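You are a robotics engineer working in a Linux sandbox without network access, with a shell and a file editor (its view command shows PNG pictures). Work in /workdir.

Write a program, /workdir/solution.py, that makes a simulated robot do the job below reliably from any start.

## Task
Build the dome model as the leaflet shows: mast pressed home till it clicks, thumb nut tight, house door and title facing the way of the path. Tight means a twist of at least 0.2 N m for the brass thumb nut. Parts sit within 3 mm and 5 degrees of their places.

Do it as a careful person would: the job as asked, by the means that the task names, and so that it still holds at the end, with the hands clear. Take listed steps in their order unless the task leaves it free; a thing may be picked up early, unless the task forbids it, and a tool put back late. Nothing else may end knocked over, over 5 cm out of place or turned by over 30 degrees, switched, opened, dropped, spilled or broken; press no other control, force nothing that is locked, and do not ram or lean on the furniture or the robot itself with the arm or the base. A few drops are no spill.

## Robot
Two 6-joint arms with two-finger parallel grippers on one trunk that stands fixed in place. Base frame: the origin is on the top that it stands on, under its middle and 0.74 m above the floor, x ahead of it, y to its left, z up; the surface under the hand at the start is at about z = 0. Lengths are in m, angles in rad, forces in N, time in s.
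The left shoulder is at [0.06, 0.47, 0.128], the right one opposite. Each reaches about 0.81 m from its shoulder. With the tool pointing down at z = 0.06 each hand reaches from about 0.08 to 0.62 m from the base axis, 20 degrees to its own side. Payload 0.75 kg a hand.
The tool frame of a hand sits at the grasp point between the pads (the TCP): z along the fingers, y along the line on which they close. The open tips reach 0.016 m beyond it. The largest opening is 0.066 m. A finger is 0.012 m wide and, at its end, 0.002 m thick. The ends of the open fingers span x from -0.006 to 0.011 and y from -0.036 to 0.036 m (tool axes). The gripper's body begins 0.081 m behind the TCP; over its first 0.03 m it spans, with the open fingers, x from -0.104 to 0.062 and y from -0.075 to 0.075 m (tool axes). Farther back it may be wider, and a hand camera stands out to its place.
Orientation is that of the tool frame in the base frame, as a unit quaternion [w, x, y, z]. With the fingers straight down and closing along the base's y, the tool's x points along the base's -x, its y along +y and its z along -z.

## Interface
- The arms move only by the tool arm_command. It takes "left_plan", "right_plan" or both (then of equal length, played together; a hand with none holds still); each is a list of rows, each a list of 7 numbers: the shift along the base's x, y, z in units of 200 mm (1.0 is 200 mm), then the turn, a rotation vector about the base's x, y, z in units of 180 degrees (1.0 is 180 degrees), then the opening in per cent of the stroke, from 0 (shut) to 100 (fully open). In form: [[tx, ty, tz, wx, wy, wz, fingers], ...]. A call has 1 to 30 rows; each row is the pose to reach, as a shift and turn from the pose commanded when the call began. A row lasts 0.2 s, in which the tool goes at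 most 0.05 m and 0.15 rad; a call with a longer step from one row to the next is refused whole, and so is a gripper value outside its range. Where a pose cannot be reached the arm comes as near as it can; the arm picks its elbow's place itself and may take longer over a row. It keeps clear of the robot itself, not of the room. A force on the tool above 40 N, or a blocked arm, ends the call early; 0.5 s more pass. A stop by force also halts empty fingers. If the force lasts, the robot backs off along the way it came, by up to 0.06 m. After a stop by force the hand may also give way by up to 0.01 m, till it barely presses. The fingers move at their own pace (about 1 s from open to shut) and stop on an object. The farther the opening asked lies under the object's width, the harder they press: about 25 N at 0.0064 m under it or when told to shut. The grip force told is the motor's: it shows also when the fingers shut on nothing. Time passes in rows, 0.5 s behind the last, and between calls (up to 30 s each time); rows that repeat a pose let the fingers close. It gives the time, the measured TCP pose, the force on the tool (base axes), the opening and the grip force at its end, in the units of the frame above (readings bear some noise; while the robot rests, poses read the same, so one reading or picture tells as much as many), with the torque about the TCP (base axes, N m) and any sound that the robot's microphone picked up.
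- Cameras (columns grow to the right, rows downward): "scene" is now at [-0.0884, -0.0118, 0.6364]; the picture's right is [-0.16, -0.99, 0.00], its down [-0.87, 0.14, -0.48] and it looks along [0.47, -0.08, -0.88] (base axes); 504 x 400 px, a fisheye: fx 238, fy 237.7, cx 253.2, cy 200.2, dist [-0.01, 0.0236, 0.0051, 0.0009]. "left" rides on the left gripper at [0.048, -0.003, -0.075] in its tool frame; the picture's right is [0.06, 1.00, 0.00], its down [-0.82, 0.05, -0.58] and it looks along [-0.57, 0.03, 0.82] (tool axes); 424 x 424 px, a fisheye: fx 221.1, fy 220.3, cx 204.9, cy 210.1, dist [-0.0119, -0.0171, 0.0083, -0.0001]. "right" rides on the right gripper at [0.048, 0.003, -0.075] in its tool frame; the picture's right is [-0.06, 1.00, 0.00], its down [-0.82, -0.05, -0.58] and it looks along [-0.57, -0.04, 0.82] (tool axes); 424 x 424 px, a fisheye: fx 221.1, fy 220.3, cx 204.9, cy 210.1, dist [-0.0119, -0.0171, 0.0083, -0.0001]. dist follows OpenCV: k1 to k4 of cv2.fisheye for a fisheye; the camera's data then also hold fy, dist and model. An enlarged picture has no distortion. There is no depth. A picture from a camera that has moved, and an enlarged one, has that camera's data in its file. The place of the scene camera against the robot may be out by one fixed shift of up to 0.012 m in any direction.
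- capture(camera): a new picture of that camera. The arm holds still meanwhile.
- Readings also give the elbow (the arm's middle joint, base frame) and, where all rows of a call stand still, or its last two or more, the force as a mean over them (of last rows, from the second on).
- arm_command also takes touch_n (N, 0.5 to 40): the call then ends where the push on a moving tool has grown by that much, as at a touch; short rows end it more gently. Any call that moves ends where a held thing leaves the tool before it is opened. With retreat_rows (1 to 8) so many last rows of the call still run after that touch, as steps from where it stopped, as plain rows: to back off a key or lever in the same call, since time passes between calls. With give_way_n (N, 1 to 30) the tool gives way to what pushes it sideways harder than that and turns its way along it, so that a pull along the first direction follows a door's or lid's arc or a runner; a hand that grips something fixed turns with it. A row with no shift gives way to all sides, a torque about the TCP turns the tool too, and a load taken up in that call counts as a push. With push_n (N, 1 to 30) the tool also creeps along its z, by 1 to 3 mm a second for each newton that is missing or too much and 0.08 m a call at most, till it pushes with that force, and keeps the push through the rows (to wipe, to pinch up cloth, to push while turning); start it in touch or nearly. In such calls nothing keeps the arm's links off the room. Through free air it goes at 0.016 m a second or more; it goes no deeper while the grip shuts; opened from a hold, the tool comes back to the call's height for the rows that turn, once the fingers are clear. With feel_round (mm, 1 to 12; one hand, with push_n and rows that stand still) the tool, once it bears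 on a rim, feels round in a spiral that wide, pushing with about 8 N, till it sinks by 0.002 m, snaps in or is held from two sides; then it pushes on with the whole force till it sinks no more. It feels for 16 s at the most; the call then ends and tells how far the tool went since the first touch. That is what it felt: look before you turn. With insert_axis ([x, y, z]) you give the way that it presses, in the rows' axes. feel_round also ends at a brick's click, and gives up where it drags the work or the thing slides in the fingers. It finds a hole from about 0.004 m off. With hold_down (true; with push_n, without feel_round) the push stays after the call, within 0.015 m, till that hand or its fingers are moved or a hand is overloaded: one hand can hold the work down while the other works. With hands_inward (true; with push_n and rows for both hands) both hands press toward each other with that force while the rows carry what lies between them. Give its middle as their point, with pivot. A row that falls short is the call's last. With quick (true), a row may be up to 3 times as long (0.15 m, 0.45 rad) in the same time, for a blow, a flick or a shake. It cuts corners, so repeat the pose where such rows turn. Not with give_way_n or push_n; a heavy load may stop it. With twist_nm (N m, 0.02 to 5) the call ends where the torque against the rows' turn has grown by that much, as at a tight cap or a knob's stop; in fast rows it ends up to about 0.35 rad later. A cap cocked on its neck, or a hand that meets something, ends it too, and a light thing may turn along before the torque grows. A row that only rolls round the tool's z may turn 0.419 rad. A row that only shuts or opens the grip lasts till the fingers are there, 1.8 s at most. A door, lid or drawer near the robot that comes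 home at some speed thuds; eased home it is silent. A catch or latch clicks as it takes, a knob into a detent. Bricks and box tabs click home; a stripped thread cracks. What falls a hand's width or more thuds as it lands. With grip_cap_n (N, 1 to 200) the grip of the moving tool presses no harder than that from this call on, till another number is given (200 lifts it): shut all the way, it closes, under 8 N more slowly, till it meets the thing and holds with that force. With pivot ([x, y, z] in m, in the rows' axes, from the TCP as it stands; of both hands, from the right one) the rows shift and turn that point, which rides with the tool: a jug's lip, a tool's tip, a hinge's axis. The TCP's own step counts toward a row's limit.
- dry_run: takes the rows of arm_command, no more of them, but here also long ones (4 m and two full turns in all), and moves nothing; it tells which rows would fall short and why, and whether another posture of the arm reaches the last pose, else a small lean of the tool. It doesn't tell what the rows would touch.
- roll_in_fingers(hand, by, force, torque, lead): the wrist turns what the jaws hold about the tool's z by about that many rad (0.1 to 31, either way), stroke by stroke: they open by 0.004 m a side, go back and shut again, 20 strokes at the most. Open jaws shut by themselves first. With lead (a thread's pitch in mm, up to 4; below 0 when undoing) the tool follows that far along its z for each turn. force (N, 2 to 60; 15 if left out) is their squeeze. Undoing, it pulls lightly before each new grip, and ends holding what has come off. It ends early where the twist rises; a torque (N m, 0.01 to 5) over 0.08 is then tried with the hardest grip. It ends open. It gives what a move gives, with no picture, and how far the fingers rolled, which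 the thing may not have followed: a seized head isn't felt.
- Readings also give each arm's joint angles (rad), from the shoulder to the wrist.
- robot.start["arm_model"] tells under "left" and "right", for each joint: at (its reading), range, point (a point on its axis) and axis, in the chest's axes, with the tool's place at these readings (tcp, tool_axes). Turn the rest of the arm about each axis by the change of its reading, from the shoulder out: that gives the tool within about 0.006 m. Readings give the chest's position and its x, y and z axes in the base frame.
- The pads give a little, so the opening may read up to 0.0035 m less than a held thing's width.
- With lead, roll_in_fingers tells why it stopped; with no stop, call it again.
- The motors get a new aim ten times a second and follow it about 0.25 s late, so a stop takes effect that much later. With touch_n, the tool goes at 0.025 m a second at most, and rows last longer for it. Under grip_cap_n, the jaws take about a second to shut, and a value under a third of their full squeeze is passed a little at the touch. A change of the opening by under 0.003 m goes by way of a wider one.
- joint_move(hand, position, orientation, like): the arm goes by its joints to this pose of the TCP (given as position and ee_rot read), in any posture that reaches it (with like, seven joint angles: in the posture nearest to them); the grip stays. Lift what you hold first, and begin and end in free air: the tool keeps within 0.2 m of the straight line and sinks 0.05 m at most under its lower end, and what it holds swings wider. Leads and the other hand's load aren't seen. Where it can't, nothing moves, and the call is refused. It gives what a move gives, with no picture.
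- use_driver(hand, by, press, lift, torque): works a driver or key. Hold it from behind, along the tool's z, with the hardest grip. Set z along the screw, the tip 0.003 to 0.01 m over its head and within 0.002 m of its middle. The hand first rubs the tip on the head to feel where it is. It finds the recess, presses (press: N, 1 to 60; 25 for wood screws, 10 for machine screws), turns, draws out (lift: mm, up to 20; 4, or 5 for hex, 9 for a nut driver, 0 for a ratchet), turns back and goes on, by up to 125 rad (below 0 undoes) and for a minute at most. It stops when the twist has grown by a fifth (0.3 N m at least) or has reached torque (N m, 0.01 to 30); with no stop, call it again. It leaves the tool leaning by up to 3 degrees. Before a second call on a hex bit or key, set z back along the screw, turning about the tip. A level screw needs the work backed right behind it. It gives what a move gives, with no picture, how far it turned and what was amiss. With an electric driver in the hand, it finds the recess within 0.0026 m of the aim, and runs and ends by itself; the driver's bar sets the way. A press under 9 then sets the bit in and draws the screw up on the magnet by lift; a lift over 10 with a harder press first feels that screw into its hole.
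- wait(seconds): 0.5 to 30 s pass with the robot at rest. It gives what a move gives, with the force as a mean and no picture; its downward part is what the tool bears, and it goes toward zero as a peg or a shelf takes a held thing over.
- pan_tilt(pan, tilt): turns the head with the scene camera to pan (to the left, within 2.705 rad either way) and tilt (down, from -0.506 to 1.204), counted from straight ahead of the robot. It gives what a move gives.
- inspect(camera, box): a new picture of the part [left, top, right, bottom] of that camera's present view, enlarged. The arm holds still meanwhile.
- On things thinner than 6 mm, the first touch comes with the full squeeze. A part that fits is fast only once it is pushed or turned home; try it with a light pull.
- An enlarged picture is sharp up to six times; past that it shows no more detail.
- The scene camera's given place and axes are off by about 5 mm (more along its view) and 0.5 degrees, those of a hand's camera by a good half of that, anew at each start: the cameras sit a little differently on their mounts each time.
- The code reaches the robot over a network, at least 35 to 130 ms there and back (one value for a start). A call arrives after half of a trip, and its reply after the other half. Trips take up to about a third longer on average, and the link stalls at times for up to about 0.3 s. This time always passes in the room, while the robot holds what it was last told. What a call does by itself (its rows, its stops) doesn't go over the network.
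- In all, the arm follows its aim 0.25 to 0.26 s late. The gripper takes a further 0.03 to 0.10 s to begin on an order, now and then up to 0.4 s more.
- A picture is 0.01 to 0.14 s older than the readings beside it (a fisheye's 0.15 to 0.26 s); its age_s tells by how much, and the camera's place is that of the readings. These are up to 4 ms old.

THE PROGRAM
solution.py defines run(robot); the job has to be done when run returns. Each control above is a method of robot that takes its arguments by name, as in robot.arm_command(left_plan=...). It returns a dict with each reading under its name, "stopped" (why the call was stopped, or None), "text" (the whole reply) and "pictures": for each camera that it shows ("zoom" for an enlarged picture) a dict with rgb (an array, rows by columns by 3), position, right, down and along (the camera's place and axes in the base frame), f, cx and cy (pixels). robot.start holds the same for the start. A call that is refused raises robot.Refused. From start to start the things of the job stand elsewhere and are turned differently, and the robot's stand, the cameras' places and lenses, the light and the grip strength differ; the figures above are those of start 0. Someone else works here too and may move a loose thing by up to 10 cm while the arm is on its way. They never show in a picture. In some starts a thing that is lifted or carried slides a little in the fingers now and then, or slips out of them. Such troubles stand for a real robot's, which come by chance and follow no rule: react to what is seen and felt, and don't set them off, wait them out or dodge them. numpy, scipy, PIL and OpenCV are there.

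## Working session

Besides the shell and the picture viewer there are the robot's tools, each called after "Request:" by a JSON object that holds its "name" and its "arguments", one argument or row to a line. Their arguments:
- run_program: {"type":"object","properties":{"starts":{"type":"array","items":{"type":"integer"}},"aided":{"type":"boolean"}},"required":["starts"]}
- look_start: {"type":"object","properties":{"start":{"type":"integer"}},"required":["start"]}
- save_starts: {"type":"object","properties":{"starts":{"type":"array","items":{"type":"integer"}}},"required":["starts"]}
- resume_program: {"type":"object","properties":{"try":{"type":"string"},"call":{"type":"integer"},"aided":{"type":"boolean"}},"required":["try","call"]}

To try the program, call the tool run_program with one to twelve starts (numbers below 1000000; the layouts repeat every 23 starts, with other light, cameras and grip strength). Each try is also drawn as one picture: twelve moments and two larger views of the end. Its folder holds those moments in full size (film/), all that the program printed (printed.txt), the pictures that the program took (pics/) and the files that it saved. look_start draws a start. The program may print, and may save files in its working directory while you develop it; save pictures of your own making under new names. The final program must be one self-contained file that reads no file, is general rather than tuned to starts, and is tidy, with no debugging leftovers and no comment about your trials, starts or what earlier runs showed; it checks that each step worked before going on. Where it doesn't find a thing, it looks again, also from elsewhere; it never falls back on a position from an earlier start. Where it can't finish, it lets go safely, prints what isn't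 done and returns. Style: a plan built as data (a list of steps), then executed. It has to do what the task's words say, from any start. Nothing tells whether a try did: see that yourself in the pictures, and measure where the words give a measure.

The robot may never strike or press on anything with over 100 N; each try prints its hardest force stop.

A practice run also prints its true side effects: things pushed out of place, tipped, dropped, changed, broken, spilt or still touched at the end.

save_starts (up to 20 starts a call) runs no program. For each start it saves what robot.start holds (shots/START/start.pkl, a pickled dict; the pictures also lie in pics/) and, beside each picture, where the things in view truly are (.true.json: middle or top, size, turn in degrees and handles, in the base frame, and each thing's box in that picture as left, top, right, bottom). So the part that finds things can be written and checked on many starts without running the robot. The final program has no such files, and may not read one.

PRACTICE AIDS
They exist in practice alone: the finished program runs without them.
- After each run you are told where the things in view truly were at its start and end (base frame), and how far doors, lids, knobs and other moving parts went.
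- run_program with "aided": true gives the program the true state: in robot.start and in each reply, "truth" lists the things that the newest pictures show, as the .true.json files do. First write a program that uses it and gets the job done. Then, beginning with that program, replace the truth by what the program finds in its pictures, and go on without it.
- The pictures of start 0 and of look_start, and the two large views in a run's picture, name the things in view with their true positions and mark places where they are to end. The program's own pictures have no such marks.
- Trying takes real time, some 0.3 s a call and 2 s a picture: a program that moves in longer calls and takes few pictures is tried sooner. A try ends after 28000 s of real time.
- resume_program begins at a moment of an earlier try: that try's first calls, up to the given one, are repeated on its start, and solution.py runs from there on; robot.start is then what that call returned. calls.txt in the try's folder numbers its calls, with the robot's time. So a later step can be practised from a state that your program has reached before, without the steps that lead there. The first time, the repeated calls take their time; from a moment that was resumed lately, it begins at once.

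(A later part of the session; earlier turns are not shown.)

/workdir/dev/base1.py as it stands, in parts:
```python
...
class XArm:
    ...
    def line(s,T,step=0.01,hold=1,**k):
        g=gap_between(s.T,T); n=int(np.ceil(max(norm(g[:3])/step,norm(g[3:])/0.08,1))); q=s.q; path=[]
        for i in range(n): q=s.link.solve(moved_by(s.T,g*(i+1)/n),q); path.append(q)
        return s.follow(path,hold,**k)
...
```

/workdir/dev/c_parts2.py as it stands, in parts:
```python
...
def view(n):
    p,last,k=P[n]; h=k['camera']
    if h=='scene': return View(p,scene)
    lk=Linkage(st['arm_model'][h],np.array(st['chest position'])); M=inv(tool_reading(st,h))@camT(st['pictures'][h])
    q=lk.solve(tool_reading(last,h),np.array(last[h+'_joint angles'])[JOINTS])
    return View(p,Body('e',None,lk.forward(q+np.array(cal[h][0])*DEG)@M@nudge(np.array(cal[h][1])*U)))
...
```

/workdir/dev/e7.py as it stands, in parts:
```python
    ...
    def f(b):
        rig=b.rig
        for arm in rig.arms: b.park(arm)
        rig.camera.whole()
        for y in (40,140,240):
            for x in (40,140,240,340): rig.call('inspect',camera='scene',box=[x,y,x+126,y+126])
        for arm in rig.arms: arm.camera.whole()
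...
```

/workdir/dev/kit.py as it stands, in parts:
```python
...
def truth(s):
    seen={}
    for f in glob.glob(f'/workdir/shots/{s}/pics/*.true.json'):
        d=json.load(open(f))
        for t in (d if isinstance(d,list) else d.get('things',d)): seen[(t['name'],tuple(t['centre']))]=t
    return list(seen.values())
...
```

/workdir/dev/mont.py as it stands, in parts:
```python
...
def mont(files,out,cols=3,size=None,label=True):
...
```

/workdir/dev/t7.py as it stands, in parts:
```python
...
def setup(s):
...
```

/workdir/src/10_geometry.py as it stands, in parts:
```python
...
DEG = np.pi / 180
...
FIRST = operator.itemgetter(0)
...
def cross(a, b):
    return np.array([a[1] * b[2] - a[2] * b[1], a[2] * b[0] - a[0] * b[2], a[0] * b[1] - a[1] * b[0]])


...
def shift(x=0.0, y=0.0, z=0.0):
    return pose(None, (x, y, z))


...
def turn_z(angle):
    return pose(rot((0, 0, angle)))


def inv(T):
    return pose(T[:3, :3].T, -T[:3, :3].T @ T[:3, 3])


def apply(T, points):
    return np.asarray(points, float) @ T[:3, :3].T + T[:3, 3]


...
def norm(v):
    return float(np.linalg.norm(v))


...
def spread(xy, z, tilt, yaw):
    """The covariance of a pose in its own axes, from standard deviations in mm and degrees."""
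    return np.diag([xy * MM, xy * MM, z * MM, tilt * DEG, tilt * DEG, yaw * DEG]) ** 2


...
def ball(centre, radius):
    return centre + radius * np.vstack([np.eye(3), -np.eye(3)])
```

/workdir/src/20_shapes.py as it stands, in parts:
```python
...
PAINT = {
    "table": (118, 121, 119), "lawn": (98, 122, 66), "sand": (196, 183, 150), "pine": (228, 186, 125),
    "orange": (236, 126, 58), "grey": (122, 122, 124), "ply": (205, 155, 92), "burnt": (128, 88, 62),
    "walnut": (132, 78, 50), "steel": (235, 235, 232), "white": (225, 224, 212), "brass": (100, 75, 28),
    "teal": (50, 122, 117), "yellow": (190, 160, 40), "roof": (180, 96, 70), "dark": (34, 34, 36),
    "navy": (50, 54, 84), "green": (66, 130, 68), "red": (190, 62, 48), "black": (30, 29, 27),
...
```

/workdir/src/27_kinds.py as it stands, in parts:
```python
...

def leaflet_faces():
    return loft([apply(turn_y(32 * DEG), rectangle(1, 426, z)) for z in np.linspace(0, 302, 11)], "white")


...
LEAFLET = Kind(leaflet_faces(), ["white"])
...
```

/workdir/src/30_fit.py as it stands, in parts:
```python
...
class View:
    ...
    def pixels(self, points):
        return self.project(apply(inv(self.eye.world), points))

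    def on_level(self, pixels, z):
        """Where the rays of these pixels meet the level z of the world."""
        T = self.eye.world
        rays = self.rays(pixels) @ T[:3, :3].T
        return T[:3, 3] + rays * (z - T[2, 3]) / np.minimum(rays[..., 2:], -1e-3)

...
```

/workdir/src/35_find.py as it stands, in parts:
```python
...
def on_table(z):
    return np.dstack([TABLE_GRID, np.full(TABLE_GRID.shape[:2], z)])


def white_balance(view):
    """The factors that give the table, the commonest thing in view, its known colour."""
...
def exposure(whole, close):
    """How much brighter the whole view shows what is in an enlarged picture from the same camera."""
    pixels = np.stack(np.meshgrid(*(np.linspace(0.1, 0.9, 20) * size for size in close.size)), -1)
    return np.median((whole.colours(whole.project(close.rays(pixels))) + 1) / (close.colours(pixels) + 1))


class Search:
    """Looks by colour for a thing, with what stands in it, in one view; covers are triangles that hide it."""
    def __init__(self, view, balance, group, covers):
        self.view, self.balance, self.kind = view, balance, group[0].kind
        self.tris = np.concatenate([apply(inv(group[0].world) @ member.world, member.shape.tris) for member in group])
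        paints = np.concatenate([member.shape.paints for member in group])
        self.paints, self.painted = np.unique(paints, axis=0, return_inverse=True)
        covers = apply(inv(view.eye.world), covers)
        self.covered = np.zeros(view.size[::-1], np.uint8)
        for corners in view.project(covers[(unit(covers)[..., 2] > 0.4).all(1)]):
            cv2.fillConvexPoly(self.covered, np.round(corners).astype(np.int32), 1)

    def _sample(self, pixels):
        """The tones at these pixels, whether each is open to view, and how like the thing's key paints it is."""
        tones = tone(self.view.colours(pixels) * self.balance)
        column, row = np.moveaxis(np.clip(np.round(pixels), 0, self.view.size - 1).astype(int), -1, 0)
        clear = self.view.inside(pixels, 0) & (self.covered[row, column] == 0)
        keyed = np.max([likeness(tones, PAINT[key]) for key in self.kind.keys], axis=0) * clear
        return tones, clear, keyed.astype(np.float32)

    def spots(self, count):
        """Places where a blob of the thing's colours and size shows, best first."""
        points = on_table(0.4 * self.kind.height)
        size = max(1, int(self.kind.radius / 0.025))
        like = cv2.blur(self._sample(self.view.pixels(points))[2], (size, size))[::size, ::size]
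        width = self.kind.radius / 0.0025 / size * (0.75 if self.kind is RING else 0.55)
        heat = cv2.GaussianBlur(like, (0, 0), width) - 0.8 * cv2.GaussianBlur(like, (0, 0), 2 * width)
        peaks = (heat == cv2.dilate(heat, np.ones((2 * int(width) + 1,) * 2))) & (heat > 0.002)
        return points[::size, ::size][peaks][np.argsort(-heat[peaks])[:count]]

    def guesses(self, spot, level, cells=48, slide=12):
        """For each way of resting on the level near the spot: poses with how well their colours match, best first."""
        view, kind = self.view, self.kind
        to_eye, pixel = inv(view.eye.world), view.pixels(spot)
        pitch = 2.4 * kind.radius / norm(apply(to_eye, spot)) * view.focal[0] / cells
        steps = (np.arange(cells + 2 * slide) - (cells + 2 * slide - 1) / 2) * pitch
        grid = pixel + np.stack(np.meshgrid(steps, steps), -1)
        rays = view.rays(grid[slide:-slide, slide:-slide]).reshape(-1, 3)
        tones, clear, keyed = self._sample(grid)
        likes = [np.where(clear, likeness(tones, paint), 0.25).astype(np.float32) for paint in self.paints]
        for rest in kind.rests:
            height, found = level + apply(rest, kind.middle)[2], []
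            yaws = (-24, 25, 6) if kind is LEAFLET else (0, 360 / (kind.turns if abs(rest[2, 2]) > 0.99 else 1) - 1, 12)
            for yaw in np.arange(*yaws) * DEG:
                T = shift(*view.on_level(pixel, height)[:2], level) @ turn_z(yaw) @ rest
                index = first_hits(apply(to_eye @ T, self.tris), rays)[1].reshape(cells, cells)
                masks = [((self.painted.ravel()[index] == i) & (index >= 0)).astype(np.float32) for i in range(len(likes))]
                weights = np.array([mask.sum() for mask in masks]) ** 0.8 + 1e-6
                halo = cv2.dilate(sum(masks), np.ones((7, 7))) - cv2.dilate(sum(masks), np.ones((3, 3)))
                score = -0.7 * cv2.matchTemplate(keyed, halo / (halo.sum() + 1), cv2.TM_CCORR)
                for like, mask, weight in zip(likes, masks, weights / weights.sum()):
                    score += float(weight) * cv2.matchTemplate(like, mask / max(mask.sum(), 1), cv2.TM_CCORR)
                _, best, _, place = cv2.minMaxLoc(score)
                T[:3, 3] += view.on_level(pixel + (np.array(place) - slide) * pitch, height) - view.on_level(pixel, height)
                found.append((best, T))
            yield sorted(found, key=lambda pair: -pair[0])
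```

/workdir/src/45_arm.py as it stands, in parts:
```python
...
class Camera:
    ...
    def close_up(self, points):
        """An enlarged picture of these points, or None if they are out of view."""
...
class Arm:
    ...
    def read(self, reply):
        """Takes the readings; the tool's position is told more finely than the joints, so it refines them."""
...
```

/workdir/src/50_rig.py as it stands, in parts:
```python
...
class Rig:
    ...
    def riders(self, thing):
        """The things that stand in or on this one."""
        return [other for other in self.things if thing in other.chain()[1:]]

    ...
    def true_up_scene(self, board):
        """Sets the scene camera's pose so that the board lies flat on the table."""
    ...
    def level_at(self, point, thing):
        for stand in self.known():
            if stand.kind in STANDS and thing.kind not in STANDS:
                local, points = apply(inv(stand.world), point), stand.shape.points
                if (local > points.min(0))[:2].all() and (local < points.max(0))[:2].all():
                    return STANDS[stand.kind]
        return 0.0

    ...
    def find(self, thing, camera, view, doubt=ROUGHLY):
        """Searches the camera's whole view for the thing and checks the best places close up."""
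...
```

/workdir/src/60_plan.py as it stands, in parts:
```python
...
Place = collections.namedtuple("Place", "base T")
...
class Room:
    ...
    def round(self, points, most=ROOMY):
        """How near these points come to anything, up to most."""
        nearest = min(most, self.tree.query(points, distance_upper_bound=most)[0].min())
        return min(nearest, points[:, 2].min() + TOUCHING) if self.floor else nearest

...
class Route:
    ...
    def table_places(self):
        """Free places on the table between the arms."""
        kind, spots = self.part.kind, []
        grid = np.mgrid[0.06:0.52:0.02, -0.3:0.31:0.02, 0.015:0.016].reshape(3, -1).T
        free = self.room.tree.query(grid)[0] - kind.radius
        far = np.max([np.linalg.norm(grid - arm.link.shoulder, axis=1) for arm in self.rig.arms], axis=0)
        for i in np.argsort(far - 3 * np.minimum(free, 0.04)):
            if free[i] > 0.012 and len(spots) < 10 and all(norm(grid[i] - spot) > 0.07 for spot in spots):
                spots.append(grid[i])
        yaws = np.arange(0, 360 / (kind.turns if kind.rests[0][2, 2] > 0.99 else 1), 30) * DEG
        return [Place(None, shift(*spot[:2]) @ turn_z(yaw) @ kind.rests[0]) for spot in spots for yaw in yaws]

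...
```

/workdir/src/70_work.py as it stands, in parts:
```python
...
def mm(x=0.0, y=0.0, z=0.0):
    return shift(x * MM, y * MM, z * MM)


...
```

```bash
cd /workdir; cat dev/debug.py dev/e6.py dev/kit.py dev/sh.py dev/t7.py dev/p7.sh dev/mk.sh dev/t6.py
```

```text
import pickle, time, traceback
U=np.array([MM]*3+[DEG]*3); np.set_printoptions(precision=1,suppress=True,linewidth=200,sign=' ')
class Tap:
    """logs calls; keeps last reading"""
    me=None
    def __init__(s,robot): s._r=robot; s.start=robot.start; s.Refused=robot.Refused; s.n=0; s.log=[]; s.last=robot.start; s.fits=[]; Tap.me=s; s.t0=time.time(); s.out=open('trace.txt','w')
    def __getattr__(s,name):
        def f(**k):
            r=getattr(s._r,name)(**k); s.n+=1
            if 'left_position' in r: s.last=r
            for p in (r.get('pictures') or {}).values(): p['rgb']=np.ascontiguousarray(p['rgb']); PICN[p['rgb'].ctypes.data]=s.n
            odd=[l for l in r['text'].split('\n') if not l.startswith(('left_','right_','time:','chest','head pan','left joints','right joints'))] if 'left_position' in r else []
            if odd: trace('   >>',name,' | '.join(odd)[:400])
            s.log.append((s.n,name,k,{a:b for a,b in r.items() if a!='pictures'}))
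            return r
        return f
    def save(s,x=None): pickle.dump((s.log,s.fits,x),open('log.pkl','wb')); pickle.dump(s.start,open('start.pkl','wb'))
PICN={}
def trace(*a):
    t=Tap.me
    print(f'[{t.n} {t.last["time"]:.0f}s]' if t else '',*a,file=t.out if t else None,flush=True)
def trace_fit(rig,fit,views,before,missed):
    ns=[PICN.get(v.rgb.ctypes.data,0) for v in views]
    trace('  fit',ns,'MISSED' if missed else '',' '.join(f'{b.name}:{fit.support(b):.2f}' for b in fit.wanted),'|',' '.join(f'{b.name}{np.round(six_of(inv(T)@b.T)/U,1)}'.replace('  ',' ') for T,b in zip(before,fit.free) if (getattr(b,"kind",None) not in (RACK,HOLDER))))
    if Tap.me: Tap.me.fits.append(dict(ns=ns,eyes=[v.eye.world for v in views],wanted=[b.name for b in fit.wanted],poses={b.name:b.world for b in rig.known()},hands=[(a.hand.T,a.gap,a.errors.copy(),a.q) for a in rig.arms],free={b.name:T for b,T in zip(fit.free,before)}))
def guarded(robot,f):
    t=Tap(robot); b=Builder(t)
    try: f(b)
    except Exception: traceback.print_exc(file=t.out); print(traceback.format_exc().strip().split('\n')[-1])
    trace('real',round(time.time()-t.t0),'cpu',round(time.process_time())); t.save({n:(x.world,x.known) for n,x in b.things.items()})

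def run(robot):
    def press(arm, part):
        for k in range(12):
            r=arm.slide(-4*MM*UP); trace('press',(arm.hand.T@part.T)[:3,3]/MM,r[arm.side+'_wrist_force'])
            if 'click' in r['text']: break
        arm.slide(4*MM*k*UP)
    def f(b):
        b.survey(); t=b.things
        b.place(t['house'],Place(b.board,mm(*HOUSE_AT)))
        b.place(t['mast'],Place(b.board,mm()),finish=press)
        b.place(t['hub'],Place(t['mast'],mm(z=112.8)))
    guarded(robot,f)
import sys,json,glob,pickle,time,os
sys.path.insert(0,'/workdir/dev')
for _f in sorted(glob.glob('/workdir/src/[0-9]*.py')): exec(compile(open(_f).read(),_f,'exec'))
exec(open('/workdir/dev/debug.py').read())
from PIL import Image
from mont import mont
np.set_printoptions(precision=2,suppress=True,linewidth=160)
def camT(p):
    R=np.array([p['right'],p['down'],p['along']],float).T; u,_,v=np.linalg.svd(R); return pose(u@v,p['position'])
def loadp(run,n,cam=None):
    f=glob.glob(f'/workdir/runs/{run:03d}_*/pics/{n:03d}_{cam or "*"}.png')[0]
    p=json.load(open(f[:-4]+'.json')); p['rgb']=np.array(Image.open(f).convert('RGB')); return p
def load(run,n,cam=None,eye=None):
    p=loadp(run,n,cam); return View(p,eye or Body('eye',None,camT(p)))
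def overlay(v,bodies,scene=(),k=2,crop=None):
    im=cv2.resize(v.rgb,None,fx=k,fy=k,interpolation=cv2.INTER_CUBIC)
    o=Outline(v,bodies,scene,most=3000)
    if len(o.owner):
        P,px,ac=o.place(); off,mer=o.search(px,ac,4)
        good=(mer*np.exp(-0.5*(off/1.2)**2)).max(1)>0.06
        for p,gd in zip(px,good):
            q=((p+0.5)*k-0.5); cv2.circle(im,(int(round(q[0]*8)),int(round(q[1]*8))),6,(0,255,255) if gd else (255,0,255),-1,cv2.LINE_AA,3)
    if crop: im=im[crop[1]*k:crop[3]*k,crop[0]*k:crop[2]*k]
    return im
def ortho(v,F,xr,yr,res,grid=10):
    xs=np.arange(xr[0],xr[1],res); ys=np.arange(yr[1],yr[0],-res)
    X,Y=np.meshgrid(xs,ys); uv=v.pixels(apply(F,np.c_[X.ravel(),Y.ravel(),np.zeros(X.size)]*MM)).astype(np.float32).reshape(*X.shape,2)
    im=cv2.remap(v.rgb,uv[...,0],uv[...,1],cv2.INTER_CUBIC); o=im.copy()
    gx=np.arange(np.ceil(xr[0]/grid),xr[1]/grid)*grid; gy=np.arange(np.ceil(yr[0]/grid),yr[1]/grid)*grid
    for x in gx: c=int(round((x-xr[0])/res)); cv2.line(o,(c,0),(c,len(ys)),(255,255,255),1)
    for y in gy: c=int(round((yr[1]-y)/res)); cv2.line(o,(0,c),(len(xs),c),(255,255,255),1)
    im=cv2.addWeighted(im,0.8,o,0.2,0)
    for x in gx: cv2.putText(im,f'{x:.0f}',(int(round((x-xr[0])/res))-8,10),0,0.35,(255,255,0))
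    for y in gy: cv2.putText(im,f'{y:.0f}',(0,int(round((yr[1]-y)/res))+3),0,0.35,(255,255,0))
    return im
def calibrate(views,builders,p,names,free,scene=(),rounds=((10,3),(6,1.5),(4,1),(3,0.7)),fixed=(),psig=3.0):
    """builders: {body: f(p)->faces}; refines p[names] and the free poses"""
    bodies=list(builders)+list(fixed); fr=list(free); first=[b.T.copy() for b in fr]; sig=np.concatenate([np.sqrt(np.diag(free[b])) for b in fr]); p0=dict(p)
    def mk(q):
        cache={}
        for b,f in builders.items():
            if f not in cache: cache[f]=Shape(f(q))
        return {b:cache[f] for b,f in builders.items()}
    for reach,width in rounds:
        S=mk(p)
        for b in builders: b.shape=S[b]
        dS=[]
        for n in names:
            q=dict(p); q[n]+=0.01; S2=mk(q)
            dS.append([(S2[b].ends-b.shape.ends)/0.01 if b in builders and S2[b].ends.shape==b.shape.ends.shape else np.zeros_like(b.shape.ends) for b in bodies])
        rows=[]
        for v in views:
            sub=getattr(v,'only',bodies); o=Outline(v,sub,scene,most=1200)
            if not len(o.owner): continue
            o.owner=np.array([bodies.index(b) for b in sub])[o.owner]; o.bodies=bodies
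            P,px,ac=o.place(); off,mer=o.search(px,ac,reach); J=o.slopes(P,px,ac,fr)*sig
            R=np.array([(inv(v.eye.world)@b.world)[:3,:3] for b in bodies])[o.owner]
            Jp=np.zeros((len(P),len(names)))
            for k in range(len(names)):
                d=np.zeros((len(P),3))
                for i in range(len(bodies)):
                    m=o.owner==i; e=o.edge[m,0].astype(int); t=o.edge[m,1:]; d[m]=dS[k][i][e,0]*(1-t)+dS[k][i][e,1]*t
                Jp[:,k]=((v.project(P+0.001*np.einsum('nij,nj->ni',R,d))-px)*ac).sum(1)/0.001*psig
            rows.append((np.c_[J,Jp],off,mer))
        J,off,mer=(np.concatenate(x) for x in zip(*rows))
        moved=np.r_[np.concatenate([six_of(inv(T)@b.T) for T,b in zip(first,fr)])/sig,[(p[n]-p0[n])/psig for n in names]]
        x=np.zeros(J.shape[1])
        for w in np.geomspace(width,max(0.6,width/2),6):
            W=mer*np.exp(-0.5*((off-(J@x)[:,None])/w)**2); W/=W.sum(1,keepdims=True)+0.06; tr=0.3/(w*w+0.3)
            H=tr*(J.T*W.sum(1))@J+np.eye(len(x)); x=np.linalg.solve(H,tr*J.T@(W*off).sum(1)-moved)
        for b,s in zip(fr,(x[:len(sig)]*sig).reshape(-1,6)): b.T=b.T@nudge(s)
        for n,d in zip(names,x[len(sig):]*psig): p[n]+=d
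    sd=np.sqrt(np.diag(np.linalg.inv(H)))[len(sig):]*psig
    print('rms',np.sqrt((W*(off-(J@x)[:,None])**2).sum()/W.sum()).round(2),'inl',W.sum(1).mean().round(2),' '.join(f'{n}={p[n]:.2f}({s:.2f})' for n,s in zip(names,sd)))
    S=mk(p)
    for b in builders: b.shape=S[b]
    return p
def loadlog(run,start='*'):
    return pickle.load(open(glob.glob(f'/workdir/runs/{run:03d}_start{start}/log.pkl')[0],'rb'))
def pics_of(L): return {n:(list(r['pictures'].values())[0],last,k) for n,name,k,r,last in L if r.get('pictures')}
U=np.array([MM]*3+[DEG]*3)
def sd(C): return np.sqrt(np.diag(C))/U
def plot(series,size=(800,260),title=''):
    im=np.full((size[1],size[0],3),255,np.uint8); A=np.concatenate([np.asarray(s,float) for s in series]); lo,hi=A.min(),A.max()+1e-9
    cols=[(200,0,0),(0,0,220),(0,150,0),(200,120,0),(150,0,150),(0,150,150),(90,90,90)]; st=10**np.floor(np.log10((hi-lo)/2)); st*=2 if (hi-lo)/st>12 else 1
    Y=lambda y:size[1]-8-(y-lo)/(hi-lo)*(size[1]-24)
    for y in np.arange(np.ceil(lo/st),hi/st)*st: cv2.line(im,(30,int(Y(y))),(size[0],int(Y(y))),(225,225,225)); cv2.putText(im,f'{y:g}',(0,int(Y(y))+3),0,0.35,(0,0,0))
    for s,c in zip(series,cols):
        p=np.c_[30+np.arange(len(s))*(size[0]-35)/max(len(s)-1,1),Y(np.asarray(s,float))].astype(np.int32); cv2.polylines(im,[p],False,c,1,cv2.LINE_AA)
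        for x in p: cv2.circle(im,tuple(map(int,x)),1,c,-1)
    cv2.putText(im,title,(34,11),0,0.45,(0,0,0)); return im
def truth(s):
    seen={}
    for f in glob.glob(f'/workdir/shots/{s}/pics/*.true.json'):
        d=json.load(open(f))
        for t in (d if isinstance(d,list) else d.get('things',d)): seen[(t['name'],tuple(t['centre']))]=t
    return list(seen.values())
def shot(s): return pickle.load(open(f'/workdir/shots/{s}/start.pkl','rb'))
"""sh.py RUN[:START] SIZE n n fN ...   n: picture of call n; fN: all views of the fit logged at call N with overlay"""
from kit import *
def rundir(a):
    r,_,s=a.partition(':'); return glob.glob(f'/workdir/runs/{int(r):03d}_start{s or "*"}')[0]
@functools.cache
def logof(d): return pickle.load(open(d+'/log.pkl','rb'))
@functools.cache
def picfiles(d):
    fs=sorted((f for f in glob.glob(d+'/pics/*.png') if int(os.path.basename(f).split('_')[0])),key=lambda f:int(os.path.basename(f).split('_')[0]))
    ns=[x[0] for x in logof(d)[0] if x[1] in('capture','inspect')]; return dict(zip(ns[::-1],fs[::-1]))
def pic(d,n):
    f=picfiles(d)[n]; p=json.load(open(f[:-4]+'.json')); p['rgb']=np.array(Image.open(f).convert('RGB')); return p
class Fake:
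    def __init__(s,st): s.start=st
def restore(d,f):
    b=Builder(Fake(pickle.load(open(d+'/start.pkl','rb'))))
    for n,T in f['poses'].items(): b.things[n].parent=None; b.things[n].T=T; b.things[n].known=True
    for a,(T,gap,err,q) in zip(b.rig.arms,f['hands']):
        a.hand.T=T; a.gap=gap; a.errors=err; a.q=q
        for s,x in a.fingers.items(): x.T=shift(0,s*gap/2)
    return b,[View(pic(d,n),Body('e',None,E)) for n,E in zip(f['ns'],f['eyes'])]
if __name__=='__main__':
    d=rundir(sys.argv[1]); size=int(sys.argv[2]); ims=[]
    for a in sys.argv[3:]:
        if a[0]=='f':
            n,_,k=a[1:].partition('.'); f=[f for f in logof(d)[1] if int(n) in f['ns']][-1]; b,vs=restore(d,f)
            for i,v in enumerate(vs):
                if not k or str(i) in k: ims.append(overlay(v,[b.things[w] for w in f['wanted']],b.rig.scene()))
        else: ims.append(pic(d,int(a))['rgb'])
    mont(ims,'/workdir/v/a.png',max(1,min(1800//size,4)),size)
from sh import *
import kit
def setup(s):
    d=rundir(f'16:{s}'); L=logof(d)[0]; st=pickle.load(open(d+'/start.pkl','rb')); b=Builder(Fake(st)); rig=b.rig
    pics=[(x[2],pic(d,x[0])) for x in L if x[1] in('capture','inspect')]
    for x in L:
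        if 'left_position' in x[3]:
            for a in rig.arms: a.read(x[3])
    whole=View(pics[0][1],rig.camera.eye); tiles=[View(p,rig.camera.eye) for k,p in pics[1:13]]; gains=[exposure(whole,t) for t in tiles]
    def up(points):
        px=whole.pixels(points); m=(px.min(0)+px.max(0))/2
        if not whole.inside(m,10): return None
        half=np.clip(np.ptp(px,axis=0).max()/2,42,130); m=np.clip(m,half,whole.size-half)
        r=whole.rays(m+half*np.array([(-1,-1),(1,-1),(1,1),(-1,1),(0,1),(0,-1),(1,0),(-1,0)])); fl=r[:,:2]/np.maximum(r[:,2:],.3); f=504/np.ptp(fl,axis=0).max(); c=-fl.min(0)*f
        v=View(dict(rgb=np.zeros((504,504,3),np.uint8),f=f,cx=c[0],cy=c[1]),whole.eye); rays=v.rays(np.stack(np.meshgrid(np.arange(504.),np.arange(504.)),-1))
        im=cv2.remap(whole.rgb,whole.project(rays).astype(np.float32),None,cv2.INTER_CUBIC).astype(float)
        for t,g in sorted(zip(tiles,gains),key=lambda t:-norm(t[0].pixels(points).mean(0)-t[0].size/2)):
            q=t.project(rays); ok=t.inside(q,2)
            if ok.any(): im[ok]=(cv2.remap(t.rgb,q.astype(np.float32),None,cv2.INTER_CUBIC)*g)[ok]
        return View(dict(rgb=np.clip(im,0,255).astype(np.uint8),f=f,cx=c[0],cy=c[1]),whole.eye)
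    rig.camera.close_up=up
    return b,whole,[View(p,a.camera.eye) for (k,p),a in zip(pics[13:],rig.arms)]
if __name__=='__main__':
  for s in map(int,sys.argv[1:]):
    log=[]; kit.trace=lambda *a:log.append(a); kit.trace_fit=lambda rig,fit,*a:log.append([round(fit.support(x),2) for x in fit.wanted])
    b,v,hands=setup(s); rig=b.rig; t0=time.time()
    rig.find(b.board,rig.camera,v,spread(15,15,1,6)); rig.true_up_scene(b.board); T=truth(s); tb=[t for t in T if t['name']=='site board'][0]
    off=b.board.at-tb['centre']; out=f'{s} yaw {wrap(heading(b.board.T[:,0])/DEG-tb["yaw"],360):.0f}'
    for th in rig.things[1:]:
        if th.parent is None:
            n=len(log); ok=rig.find(th,rig.camera,v); x=b.things['title'] if th is b.holder else b.things['rib 4'] if th is b.rack else th
            d=min(norm(x.middle-off-t['centre']) for t in T)*1000
            best=max(log[-1][5:]) if len(log)>n else ''
            if not ok or len(log)-n>1 or (d>12 and th.name not in('leaflet','ring','nut')): out+=f' | {th.name} {"ok" if ok else "NO"} n{len(log)-n} d{d:.0f} {best}'
    stands=[t for t in rig.known() if t.kind in STANDS]
    for a,h in zip(rig.arms,hands):
        rig.true_up_camera(a); rig.fit([h],stands,{},[b.board],reaches=(44,16,6,3),tries=40); out+=f' {log[-1]}'
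    print(out,f'{time.time()-t0:.0f}s',flush=True)
cd /workdir/dev; (python t7.py 0 1 3 5 8 11 > /tmp/a.txt 2>&1 & python t7.py 14 15 16 17 19 22 > /tmp/b.txt 2>&1; wait); cat /tmp/a.txt /tmp/b.txt
#!/bin/bash
# usage: mk.sh file...   (src modules below 90 + debug + given dev files)
cd /workdir; cat src/[0-8]*.py dev/debug.py "$@" > solution.py; python -m py_compile solution.py && wc -l solution.py
from kit import *
class Fake:
    def __init__(s,st): s.start=st
def world(s):
    b=Builder(Fake(shot(s))); T=truth(s); th=b.things
    def P(t,k): return shift(*t['centre'])@turn_z(t['yaw']*DEG)@turn_y(t['tilt']*DEG)@shift(*-k.middle)
    g=lambda n:[t for t in T if t['name']==n]
    t=g('site board')[0]; b.board.T=shift(*t['centre'])@turn_z(t['yaw']*DEG)
    ribs=g('plywood rib'); c=np.mean([t['centre'] for t in ribs],0); b.rack.T=shift(c[0],c[1],.009)@turn_z(ribs[0]['yaw']*DEG)@mm(41.5)
    t=g('title plate')[0]; b.holder.T=shift(*t['centre'][:2],.009)@turn_z(t['yaw']*DEG)@mm(0,60)
    th['leaflet'].T=shift(.53,0,0); th['ring'].T=shift(.42,-.3,0); th['nut'].T=shift(.25,-.33,0)
    for n,k in (('house','model house'),('hub','crown hub'),('disc','clamp disc'),('red tree','red model tree')): th[n].T=P(g(k)[0],th[n].kind)
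    for i,t in enumerate((g('green model tree')*2)[:2]): th[f'green tree {i+1}'].T=P(t,GREEN_TREE)@mm(0,0,0)
    for x in th.values(): x.known=True
    return b
SEATS=[('house','board',mm(*HOUSE_AT)),('mast','board',mm()),('hub','mast',mm(z=112.8))]+[(f'rib {k+1}','board',turn_z(a*DEG)@mm(RIB_RADIUS)) for k,a in enumerate(RIB_ANGLES)]+[('disc','mast',mm(z=131.4)),('nut','mast',mm(z=141)),('ring','board',mm(z=100.4)),('title','board',mm(*TITLE_AT)),('red tree','board',mm(*RED_TREE_AT)),('green tree 1','board',mm(*GREEN_TREES_AT[0])),('green tree 2','board',mm(*GREEN_TREES_AT[1]))]
if __name__=='__main__':
  import kit; last=[]
  kit.trace=lambda *a:last.append(a)
  for s in map(int,sys.argv[1:]):
    b=world(s); rig=b.rig; out=f'{s}:'
    socks=sorted([x[2] for x in SEATS[3:11]],key=lambda T:-norm((b.board.world@T)[:3,3]-rig.arms[0].link.shoulder))
    for n,base,seat in SEATS:
        t0=time.time(); part=b.things[n]; base=b.things[base]; so=[]
        if part.kind is RIB: seat=socks.pop(0); so=[Place(b.board,T) for T in socks]
        try:
            Route(rig,part,Place(base,seat),so).next_leg(); a=last[-1]
            if a[2]>2 or len(a[3])>2: out+=f' {n}:{a[2]:.1f}'+''.join(f'{x[1]}{x[3]}'+('@%d '%x[0])*(x[0]>1 and i%2) for i,x in enumerate(a[3]))
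        except Trouble as e: out+=f' !!{n}'
        part.parent,part.T=base,seat; out+=f'[{time.time()-t0:.0f}]'*(time.time()-t0>5)
    print(out,flush=True)
```

View /workdir/start0/pics/000_scene.png

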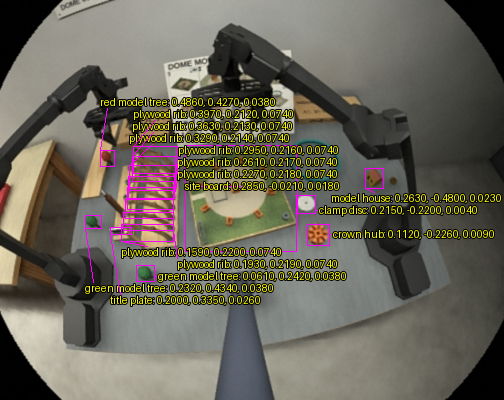

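```bash
cd /workdir/dev; cat mont.py; cat > /tmp/a.py <<'E'
import sys; sys.path.insert(0,'/workdir/dev')
from t7 import *
ims=[]
for s in (0,1,3,5,8,11,14,15,16,17,19,22):
    b,v,h=setup(s); ims.append(v.rgb[40:380,30:474])
mont(ims,'/workdir/v/a.png',4,444)
E
python /tmp/a.py
```

```text
import sys,glob
from PIL import Image, ImageDraw
def mont(files,out,cols=3,size=None,label=True):
    ims=[Image.open(f).convert('RGB') if isinstance(f,str) else Image.fromarray(f) for f in files]
    if size: ims=[i.resize((size,int(size*i.height/i.width)),Image.LANCZOS) for i in ims]
    w=max(i.width for i in ims);h=max(i.height for i in ims)
    cols=min(cols,len(ims))
    rows=(len(ims)+cols-1)//cols
    M=Image.new('RGB',(w*cols,h*rows))
    for k,i in enumerate(ims):
        M.paste(i,((k%cols)*w,(k//cols)*h))
        if label and isinstance(files[k],str): ImageDraw.Draw(M).text(((k%cols)*w+3,(k//cols)*h+2),'/'.join(files[k].split('/')[-3::2]),fill=(255,255,0))
    M.save(out)
if __name__=='__main__':
    out=sys.argv[1];cols=int(sys.argv[2]);size=int(sys.argv[3]) or None
    mont(sys.argv[4:],out,cols,size)
```

View /workdir/v/a.png

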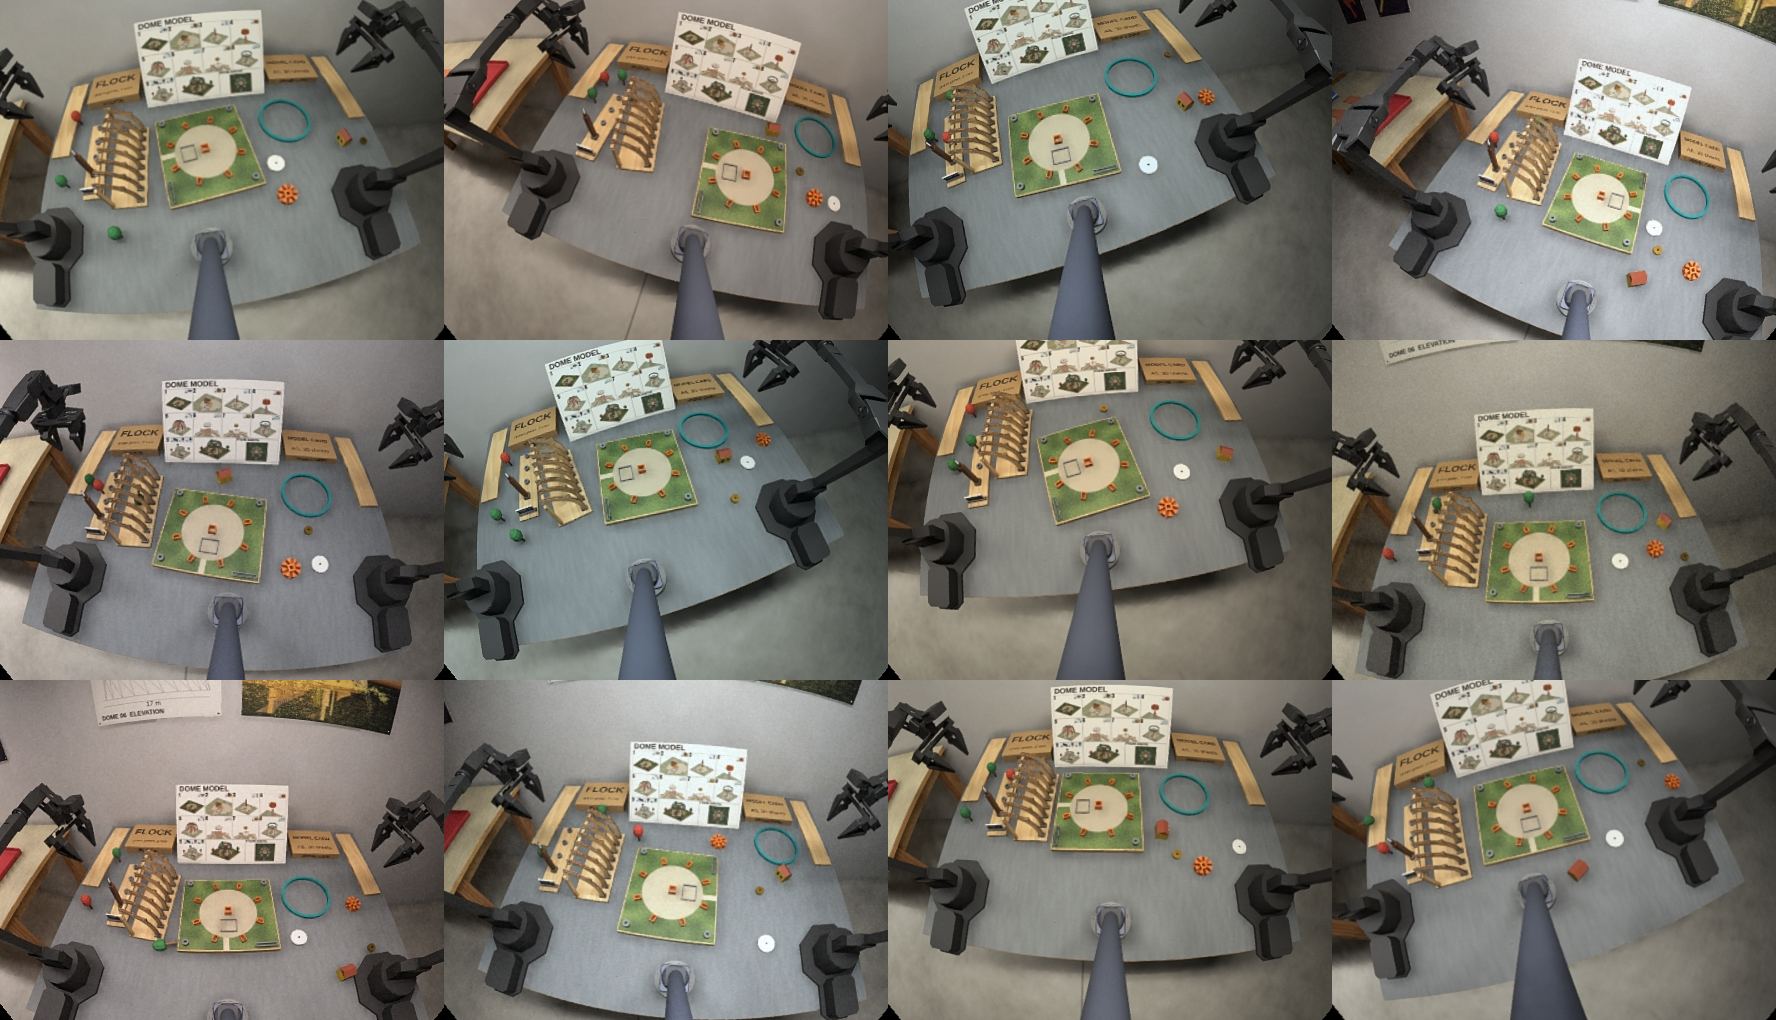

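```bash
cd /workdir; python - <<'E'
import re
p='src/35_find.py'; s=open(p).read()
old=s[s.index('    def spots(self, count):'):s.index('    def guesses(')]
new='''    def spots(self, count):
        """Places where the thing's key colours show as its shape would put them, best first."""
        kind, size = self.kind, max(1, int(self.kind.radius / 0.04))
        pitch, points = 0.0025 * size, self.key_points

        @functools.cache
        def level(centimetres):
            keyed = self._sample(self.view.pixels(on_table(centimetres / 100 + 0.004)))[2]
            return cv2.blur(keyed, (size, size))[::size, ::size]

        heat = np.zeros_like(level(0))
        for T in (turn_z(yaw) @ rest for rest in kind.rests for yaw in kind.yaws(rest, 30 / size)):
            cells = np.round(apply(T, points) / (pitch, pitch, 0.01)).astype(int)
            heat = np.maximum(heat, sum(np.roll(level(z), (-x, -y), (0, 1)) for x, y, z in cells) / len(cells))
        width = 0.4 * kind.radius / pitch
        heat -= 0.8 * cv2.GaussianBlur(heat, (0, 0), 2 * width)
        peaks = (heat == cv2.dilate(heat, np.ones((2 * int(width) + 1,) * 2))) & (heat > 0.01)
        places = on_table(apply(kind.rests[0], kind.middle)[2])[::size, ::size]
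        return places[peaks][np.argsort(-heat[peaks])[:count]]

'''
s=s.replace(old,new)
s=s.replace('''        covers = apply(inv(view.eye.world), covers)
''','''        keyed = self.tris[[tuple(paint) in map(PAINT.get, self.kind.keys) for paint in paints]]
        areas = np.linalg.norm(np.cross(keyed[:, 1] - keyed[:, 0], keyed[:, 2] - keyed[:, 0]), axis=1)
        rng = np.random.default_rng(0)
        self.key_points = (rng.dirichlet((1, 1, 1), 80)[:, None] @ rng.choice(keyed, 80, p=areas / areas.sum()))[:, 0]
        covers = apply(inv(view.eye.world), covers)
''')
s=s.replace('''            yaws = (-24, 25, 6) if kind is LEAFLET else (0, 360 / (kind.turns if abs(rest[2, 2]) > 0.99 else 1) - 1, 12)
            for yaw in np.arange(*yaws) * DEG:
''','''            for yaw in kind.yaws(rest, 12):
''')
open(p,'w').write(s)
p='src/27_kinds.py'; s=open(p).read()
s=s.replace('''

def leaflet_faces''','''
    def yaws(self, rest, step):
        """Turns about the upright, that many degrees apart, in which it looks different as it lies thus."""
        if self is LEAFLET:
            return np.arange(-24, 25, 4) * DEG
        return np.arange(0, 360 / (self.turns if abs(rest[2, 2]) > 0.99 else 1) - 1, step) * DEG


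def leaflet_faces''')
open(p,'w').write(s)
p='src/60_plan.py'; s=open(p).read()
s=s.replace('''        yaws = np.arange(0, 360 / (kind.turns if kind.rests[0][2, 2] > 0.99 else 1), 30) * DEG
        return [Place(None, shift(*spot[:2]) @ turn_z(yaw) @ kind.rests[0]) for spot in spots for yaw in yaws]''','''        rest = kind.rests[0]
        return [Place(None, shift(*spot[:2]) @ turn_z(yaw) @ rest) for spot in spots for yaw in kind.yaws(rest, 30)]''')
open(p,'w').write(s)
E
bash dev/p7.sh
```

```text
0 yaw -0 | leaflet NO n3 d277 0.51/0.51 | holder ok n2 d1 0.85/0.45 | nut ok n3 d87 0.70/0.62 [0.88, 0.9, 0.94] [0.91, 0.81, 0.89] 35s
1 yaw -0 | leaflet NO n3 d395 0.23/0.50 [0.92, 0.91, 0.93] [0.89, 0.81, 0.9] 32s
3 yaw -0 | leaflet NO n2 d247 0.23/0.14 | rack ok n2 d2 0.92/0.28 | holder NO n4 d139 0.24/0.40 | disc NO n4 d203 0.41/0.49 | red tree ok n1 d13 0.72/0.54 | green tree 2 ok n2 d4 0.70/0.34 [0.93, 0.85] [0.91, 0.8] 34s
5 yaw -0 | rack ok n3 d3 0.69/0.31 | disc ok n1 d295 0.71/0.73 | nut ok n4 d73 0.81/0.26 | green tree 2 NO n3 d2 0.84/0.23 [0.93, 0.71, 0.93] [0.9, 0.72, 0.87] 39s
8 yaw -1 | leaflet ok n3 d191 0.92/0.31 | rack ok n4 d3 0.95/0.34 | green tree 2 NO n4 d231 0.24/0.07 [0.9, 0.93, 0.93] [0.92, 0.82, 0.8] 31s
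11 yaw -0 | leaflet NO n4 d781 0.11/0.39 | rack ok n3 d2 0.89/0.30 | nut NO n4 d106 0.48/0.15 [0.9, 0.89, 0.94] [0.91, 0.85, 0.9] 33s
14 yaw -0 | leaflet NO n4 d419 0.22/0.39 | rack ok n3 d2 0.68/0.30 | holder ok n2 d2 0.80/0.46 | nut ok n2 d236 0.90/0.41 | green tree 1 ok n1 d13 0.79/0.54 [0.93, 0.7, 0.91] [0.91, 0.7, 0.92] 38s
15 yaw 0 | holder ok n3 d2 0.87/0.44 | disc ok n1 d236 0.69/0.64 [0.9, 0.92, 0.92] [0.89, 0.79, 0.88] 32s
16 yaw 0 | leaflet NO n2 d484 0.20/0.33 | rack ok n3 d3 0.91/0.36 | holder ok n3 d2 0.86/0.42 | disc NO n4 d254 0.52/0.47 | green tree 2 ok n1 d227 0.77/0.52 [0.89, 0.92, 0.95] [0.94, 0.82, 0.89] 37s
17 yaw -1 | rack ok n4 d4 0.65/0.29 | disc ok n1 d116 0.65/0.63 | green tree 2 NO n4 d243 0.00/0.25 [0.9, 0.91, 0.79] [0.9, 0.8, 0.89] 39s
19 yaw -0 | leaflet NO n3 d449 0.34/0.39 | rack ok n3 d2 0.69/0.30 | holder ok n2 d1 0.83/0.41 | nut NO n4 d105 0.47/0.17 [0.93, 0.7, 0.93] [0.91, 0.67, 0.85] 31s
22 yaw 0 | leaflet NO n4 d624 0.24/0.36 | holder ok n2 d2 0.85/0.45 | disc NO n4 d230 0.52/0.50 | green tree 2 ok n1 d17 0.66/0.64 [0.89, 0.9, 0.95] [0.92, 0.79, 0.86] 35s
```

```bash
cd /workdir/dev; cat > t8.py <<'E'
from t7 import *
kit.trace=kit.trace_fit=lambda *a:0
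ims=[]
for a in sys.argv[1:]:
    s,name=a.split(':'); b,v,h=setup(int(s)); rig=b.rig
    rig.find(b.board,rig.camera,v,spread(15,15,1,6)); rig.true_up_scene(b.board)
    for th in rig.things[1:]:
        if th.name==name: break
        if th.parent is None and name not in('leaflet','rack'): rig.find(th,rig.camera,v)
    S=Search(v,white_balance(v),[th]+rig.riders(th),rig.covers(th))
    px=np.stack(np.meshgrid(np.arange(504.),np.arange(400.)),-1); t,c,k=S._sample(px)
    im=np.clip(v.rgb*white_balance(v)*.8,0,255).astype(np.uint8); im2=np.dstack([k*255,k*255,~c*90]).astype(np.uint8)
    for i,sp in enumerate(S.spots(7)):
        q=tuple(int(x) for x in v.pixels(sp)); sc,T=max((f[0] for f in S.guesses(sp,rig.level_at(sp,th))),key=FIRST)
        q2=tuple(int(x) for x in v.pixels(apply(T,th.kind.middle))); cv2.line(im,q,q2,(255,0,255)); cv2.putText(im,f'{i}:{sc:.2f}',q2,0,.4,(255,255,0))
    ims+=[im,im2]
mont(ims,'/workdir/v/a.png',4,450)
E
python t8.py 0:leaflet 11:leaflet 8:rack 17:rack 11:nut 3:holder
```

```text
(no output)
```

View /workdir/v/a.png

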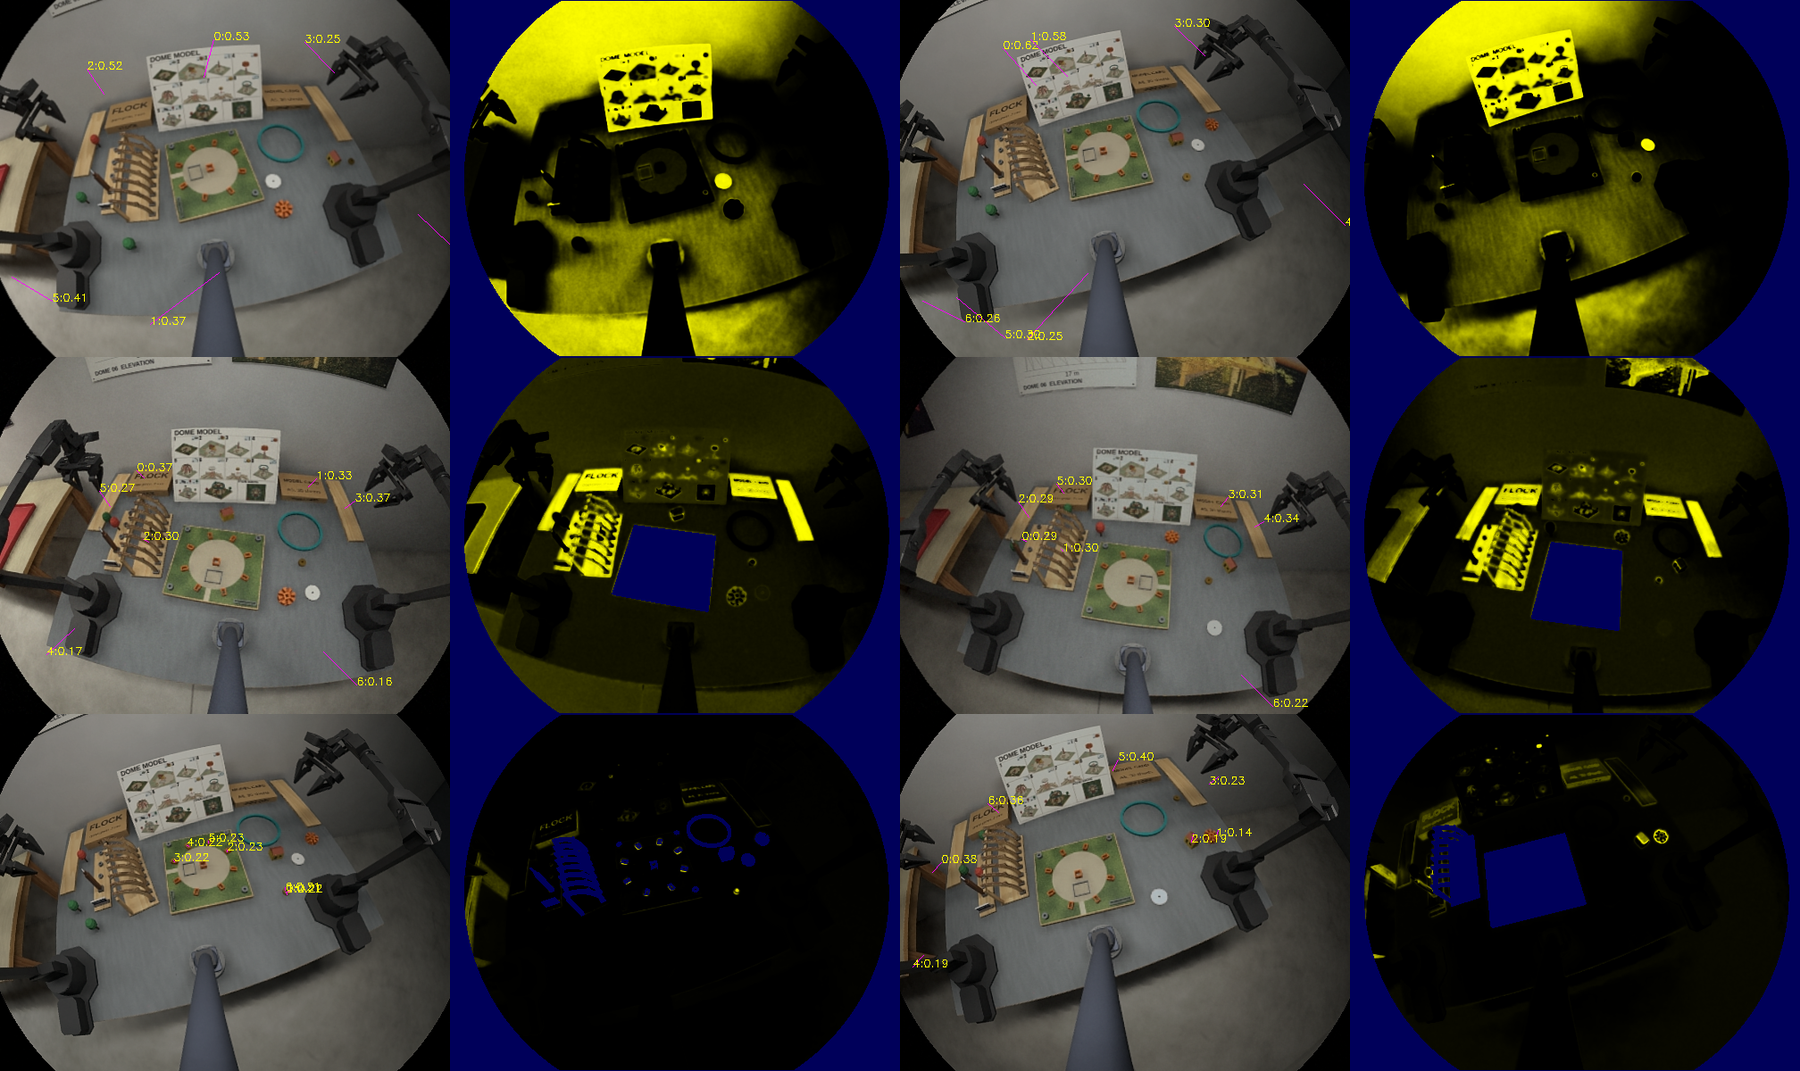

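```bash
cd /workdir/dev; cat > /tmp/a.py <<'E'
import sys; sys.path.insert(0,'/workdir/dev')
from t7 import *
kit.trace=kit.trace_fit=lambda *a:0
NUTPX={0:(363,141),1:(355,171),3:(280,54),5:(325,250),8:(308,190),11:(291,158),14:(215,68),15:(352,216),16:(371,267),17:(315,210),19:(288,174),22:(309,82)}
ims=[];im2=[]
for s,p in NUTPX.items():
    b,v,h=setup(s); rig=b.rig; sp=v.on_level(np.array(p)+(30,40),.005); c=rig.camera.close_up(ball(sp,.02)); bal=white_balance(v)*exposure(v,c)
    q=c.pixels(sp).astype(int); im=np.clip(c.rgb*bal,0,255).astype(np.uint8); ims.append(im[q[1]-60:q[1]+60,q[0]-60:q[0]+60])
    t=[t for t in truth(s) if t['name']=='title plate'][0]; H=shift(*t['centre'][:2],.009)@turn_z(t['yaw']*DEG)@mm(0,60,60)
    c=rig.camera.close_up(ball(H[:3,3],.11)); bal=white_balance(v)*exposure(v,c); im2.append(np.clip(c.rgb*bal,0,255).astype(np.uint8))
    a=ims[-1].reshape(-1,3).astype(float); print(s,np.median(a[a[:,0]>1.8*a[:,2]],0))
mont(ims+im2,'/workdir/v/a.png',6,290)
E
python /tmp/a.py
```

```text
0 [ 65.  48.  17.]
1 [ 98.  75.  28.]
3 [ 90.  69.  41.]
5 [ 149.  115.   48.]
8 [ 109.   83.   33.]
11 [ 139.  104.   42.]
14 [ 146.  110.   39.]
15 [ 80.  62.  22.]
16 [ 77.  58.  21.]
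17 [ 110.   85.   34.]
19 [ 148.  111.   44.]
22 [ 87.  65.  23.]
```

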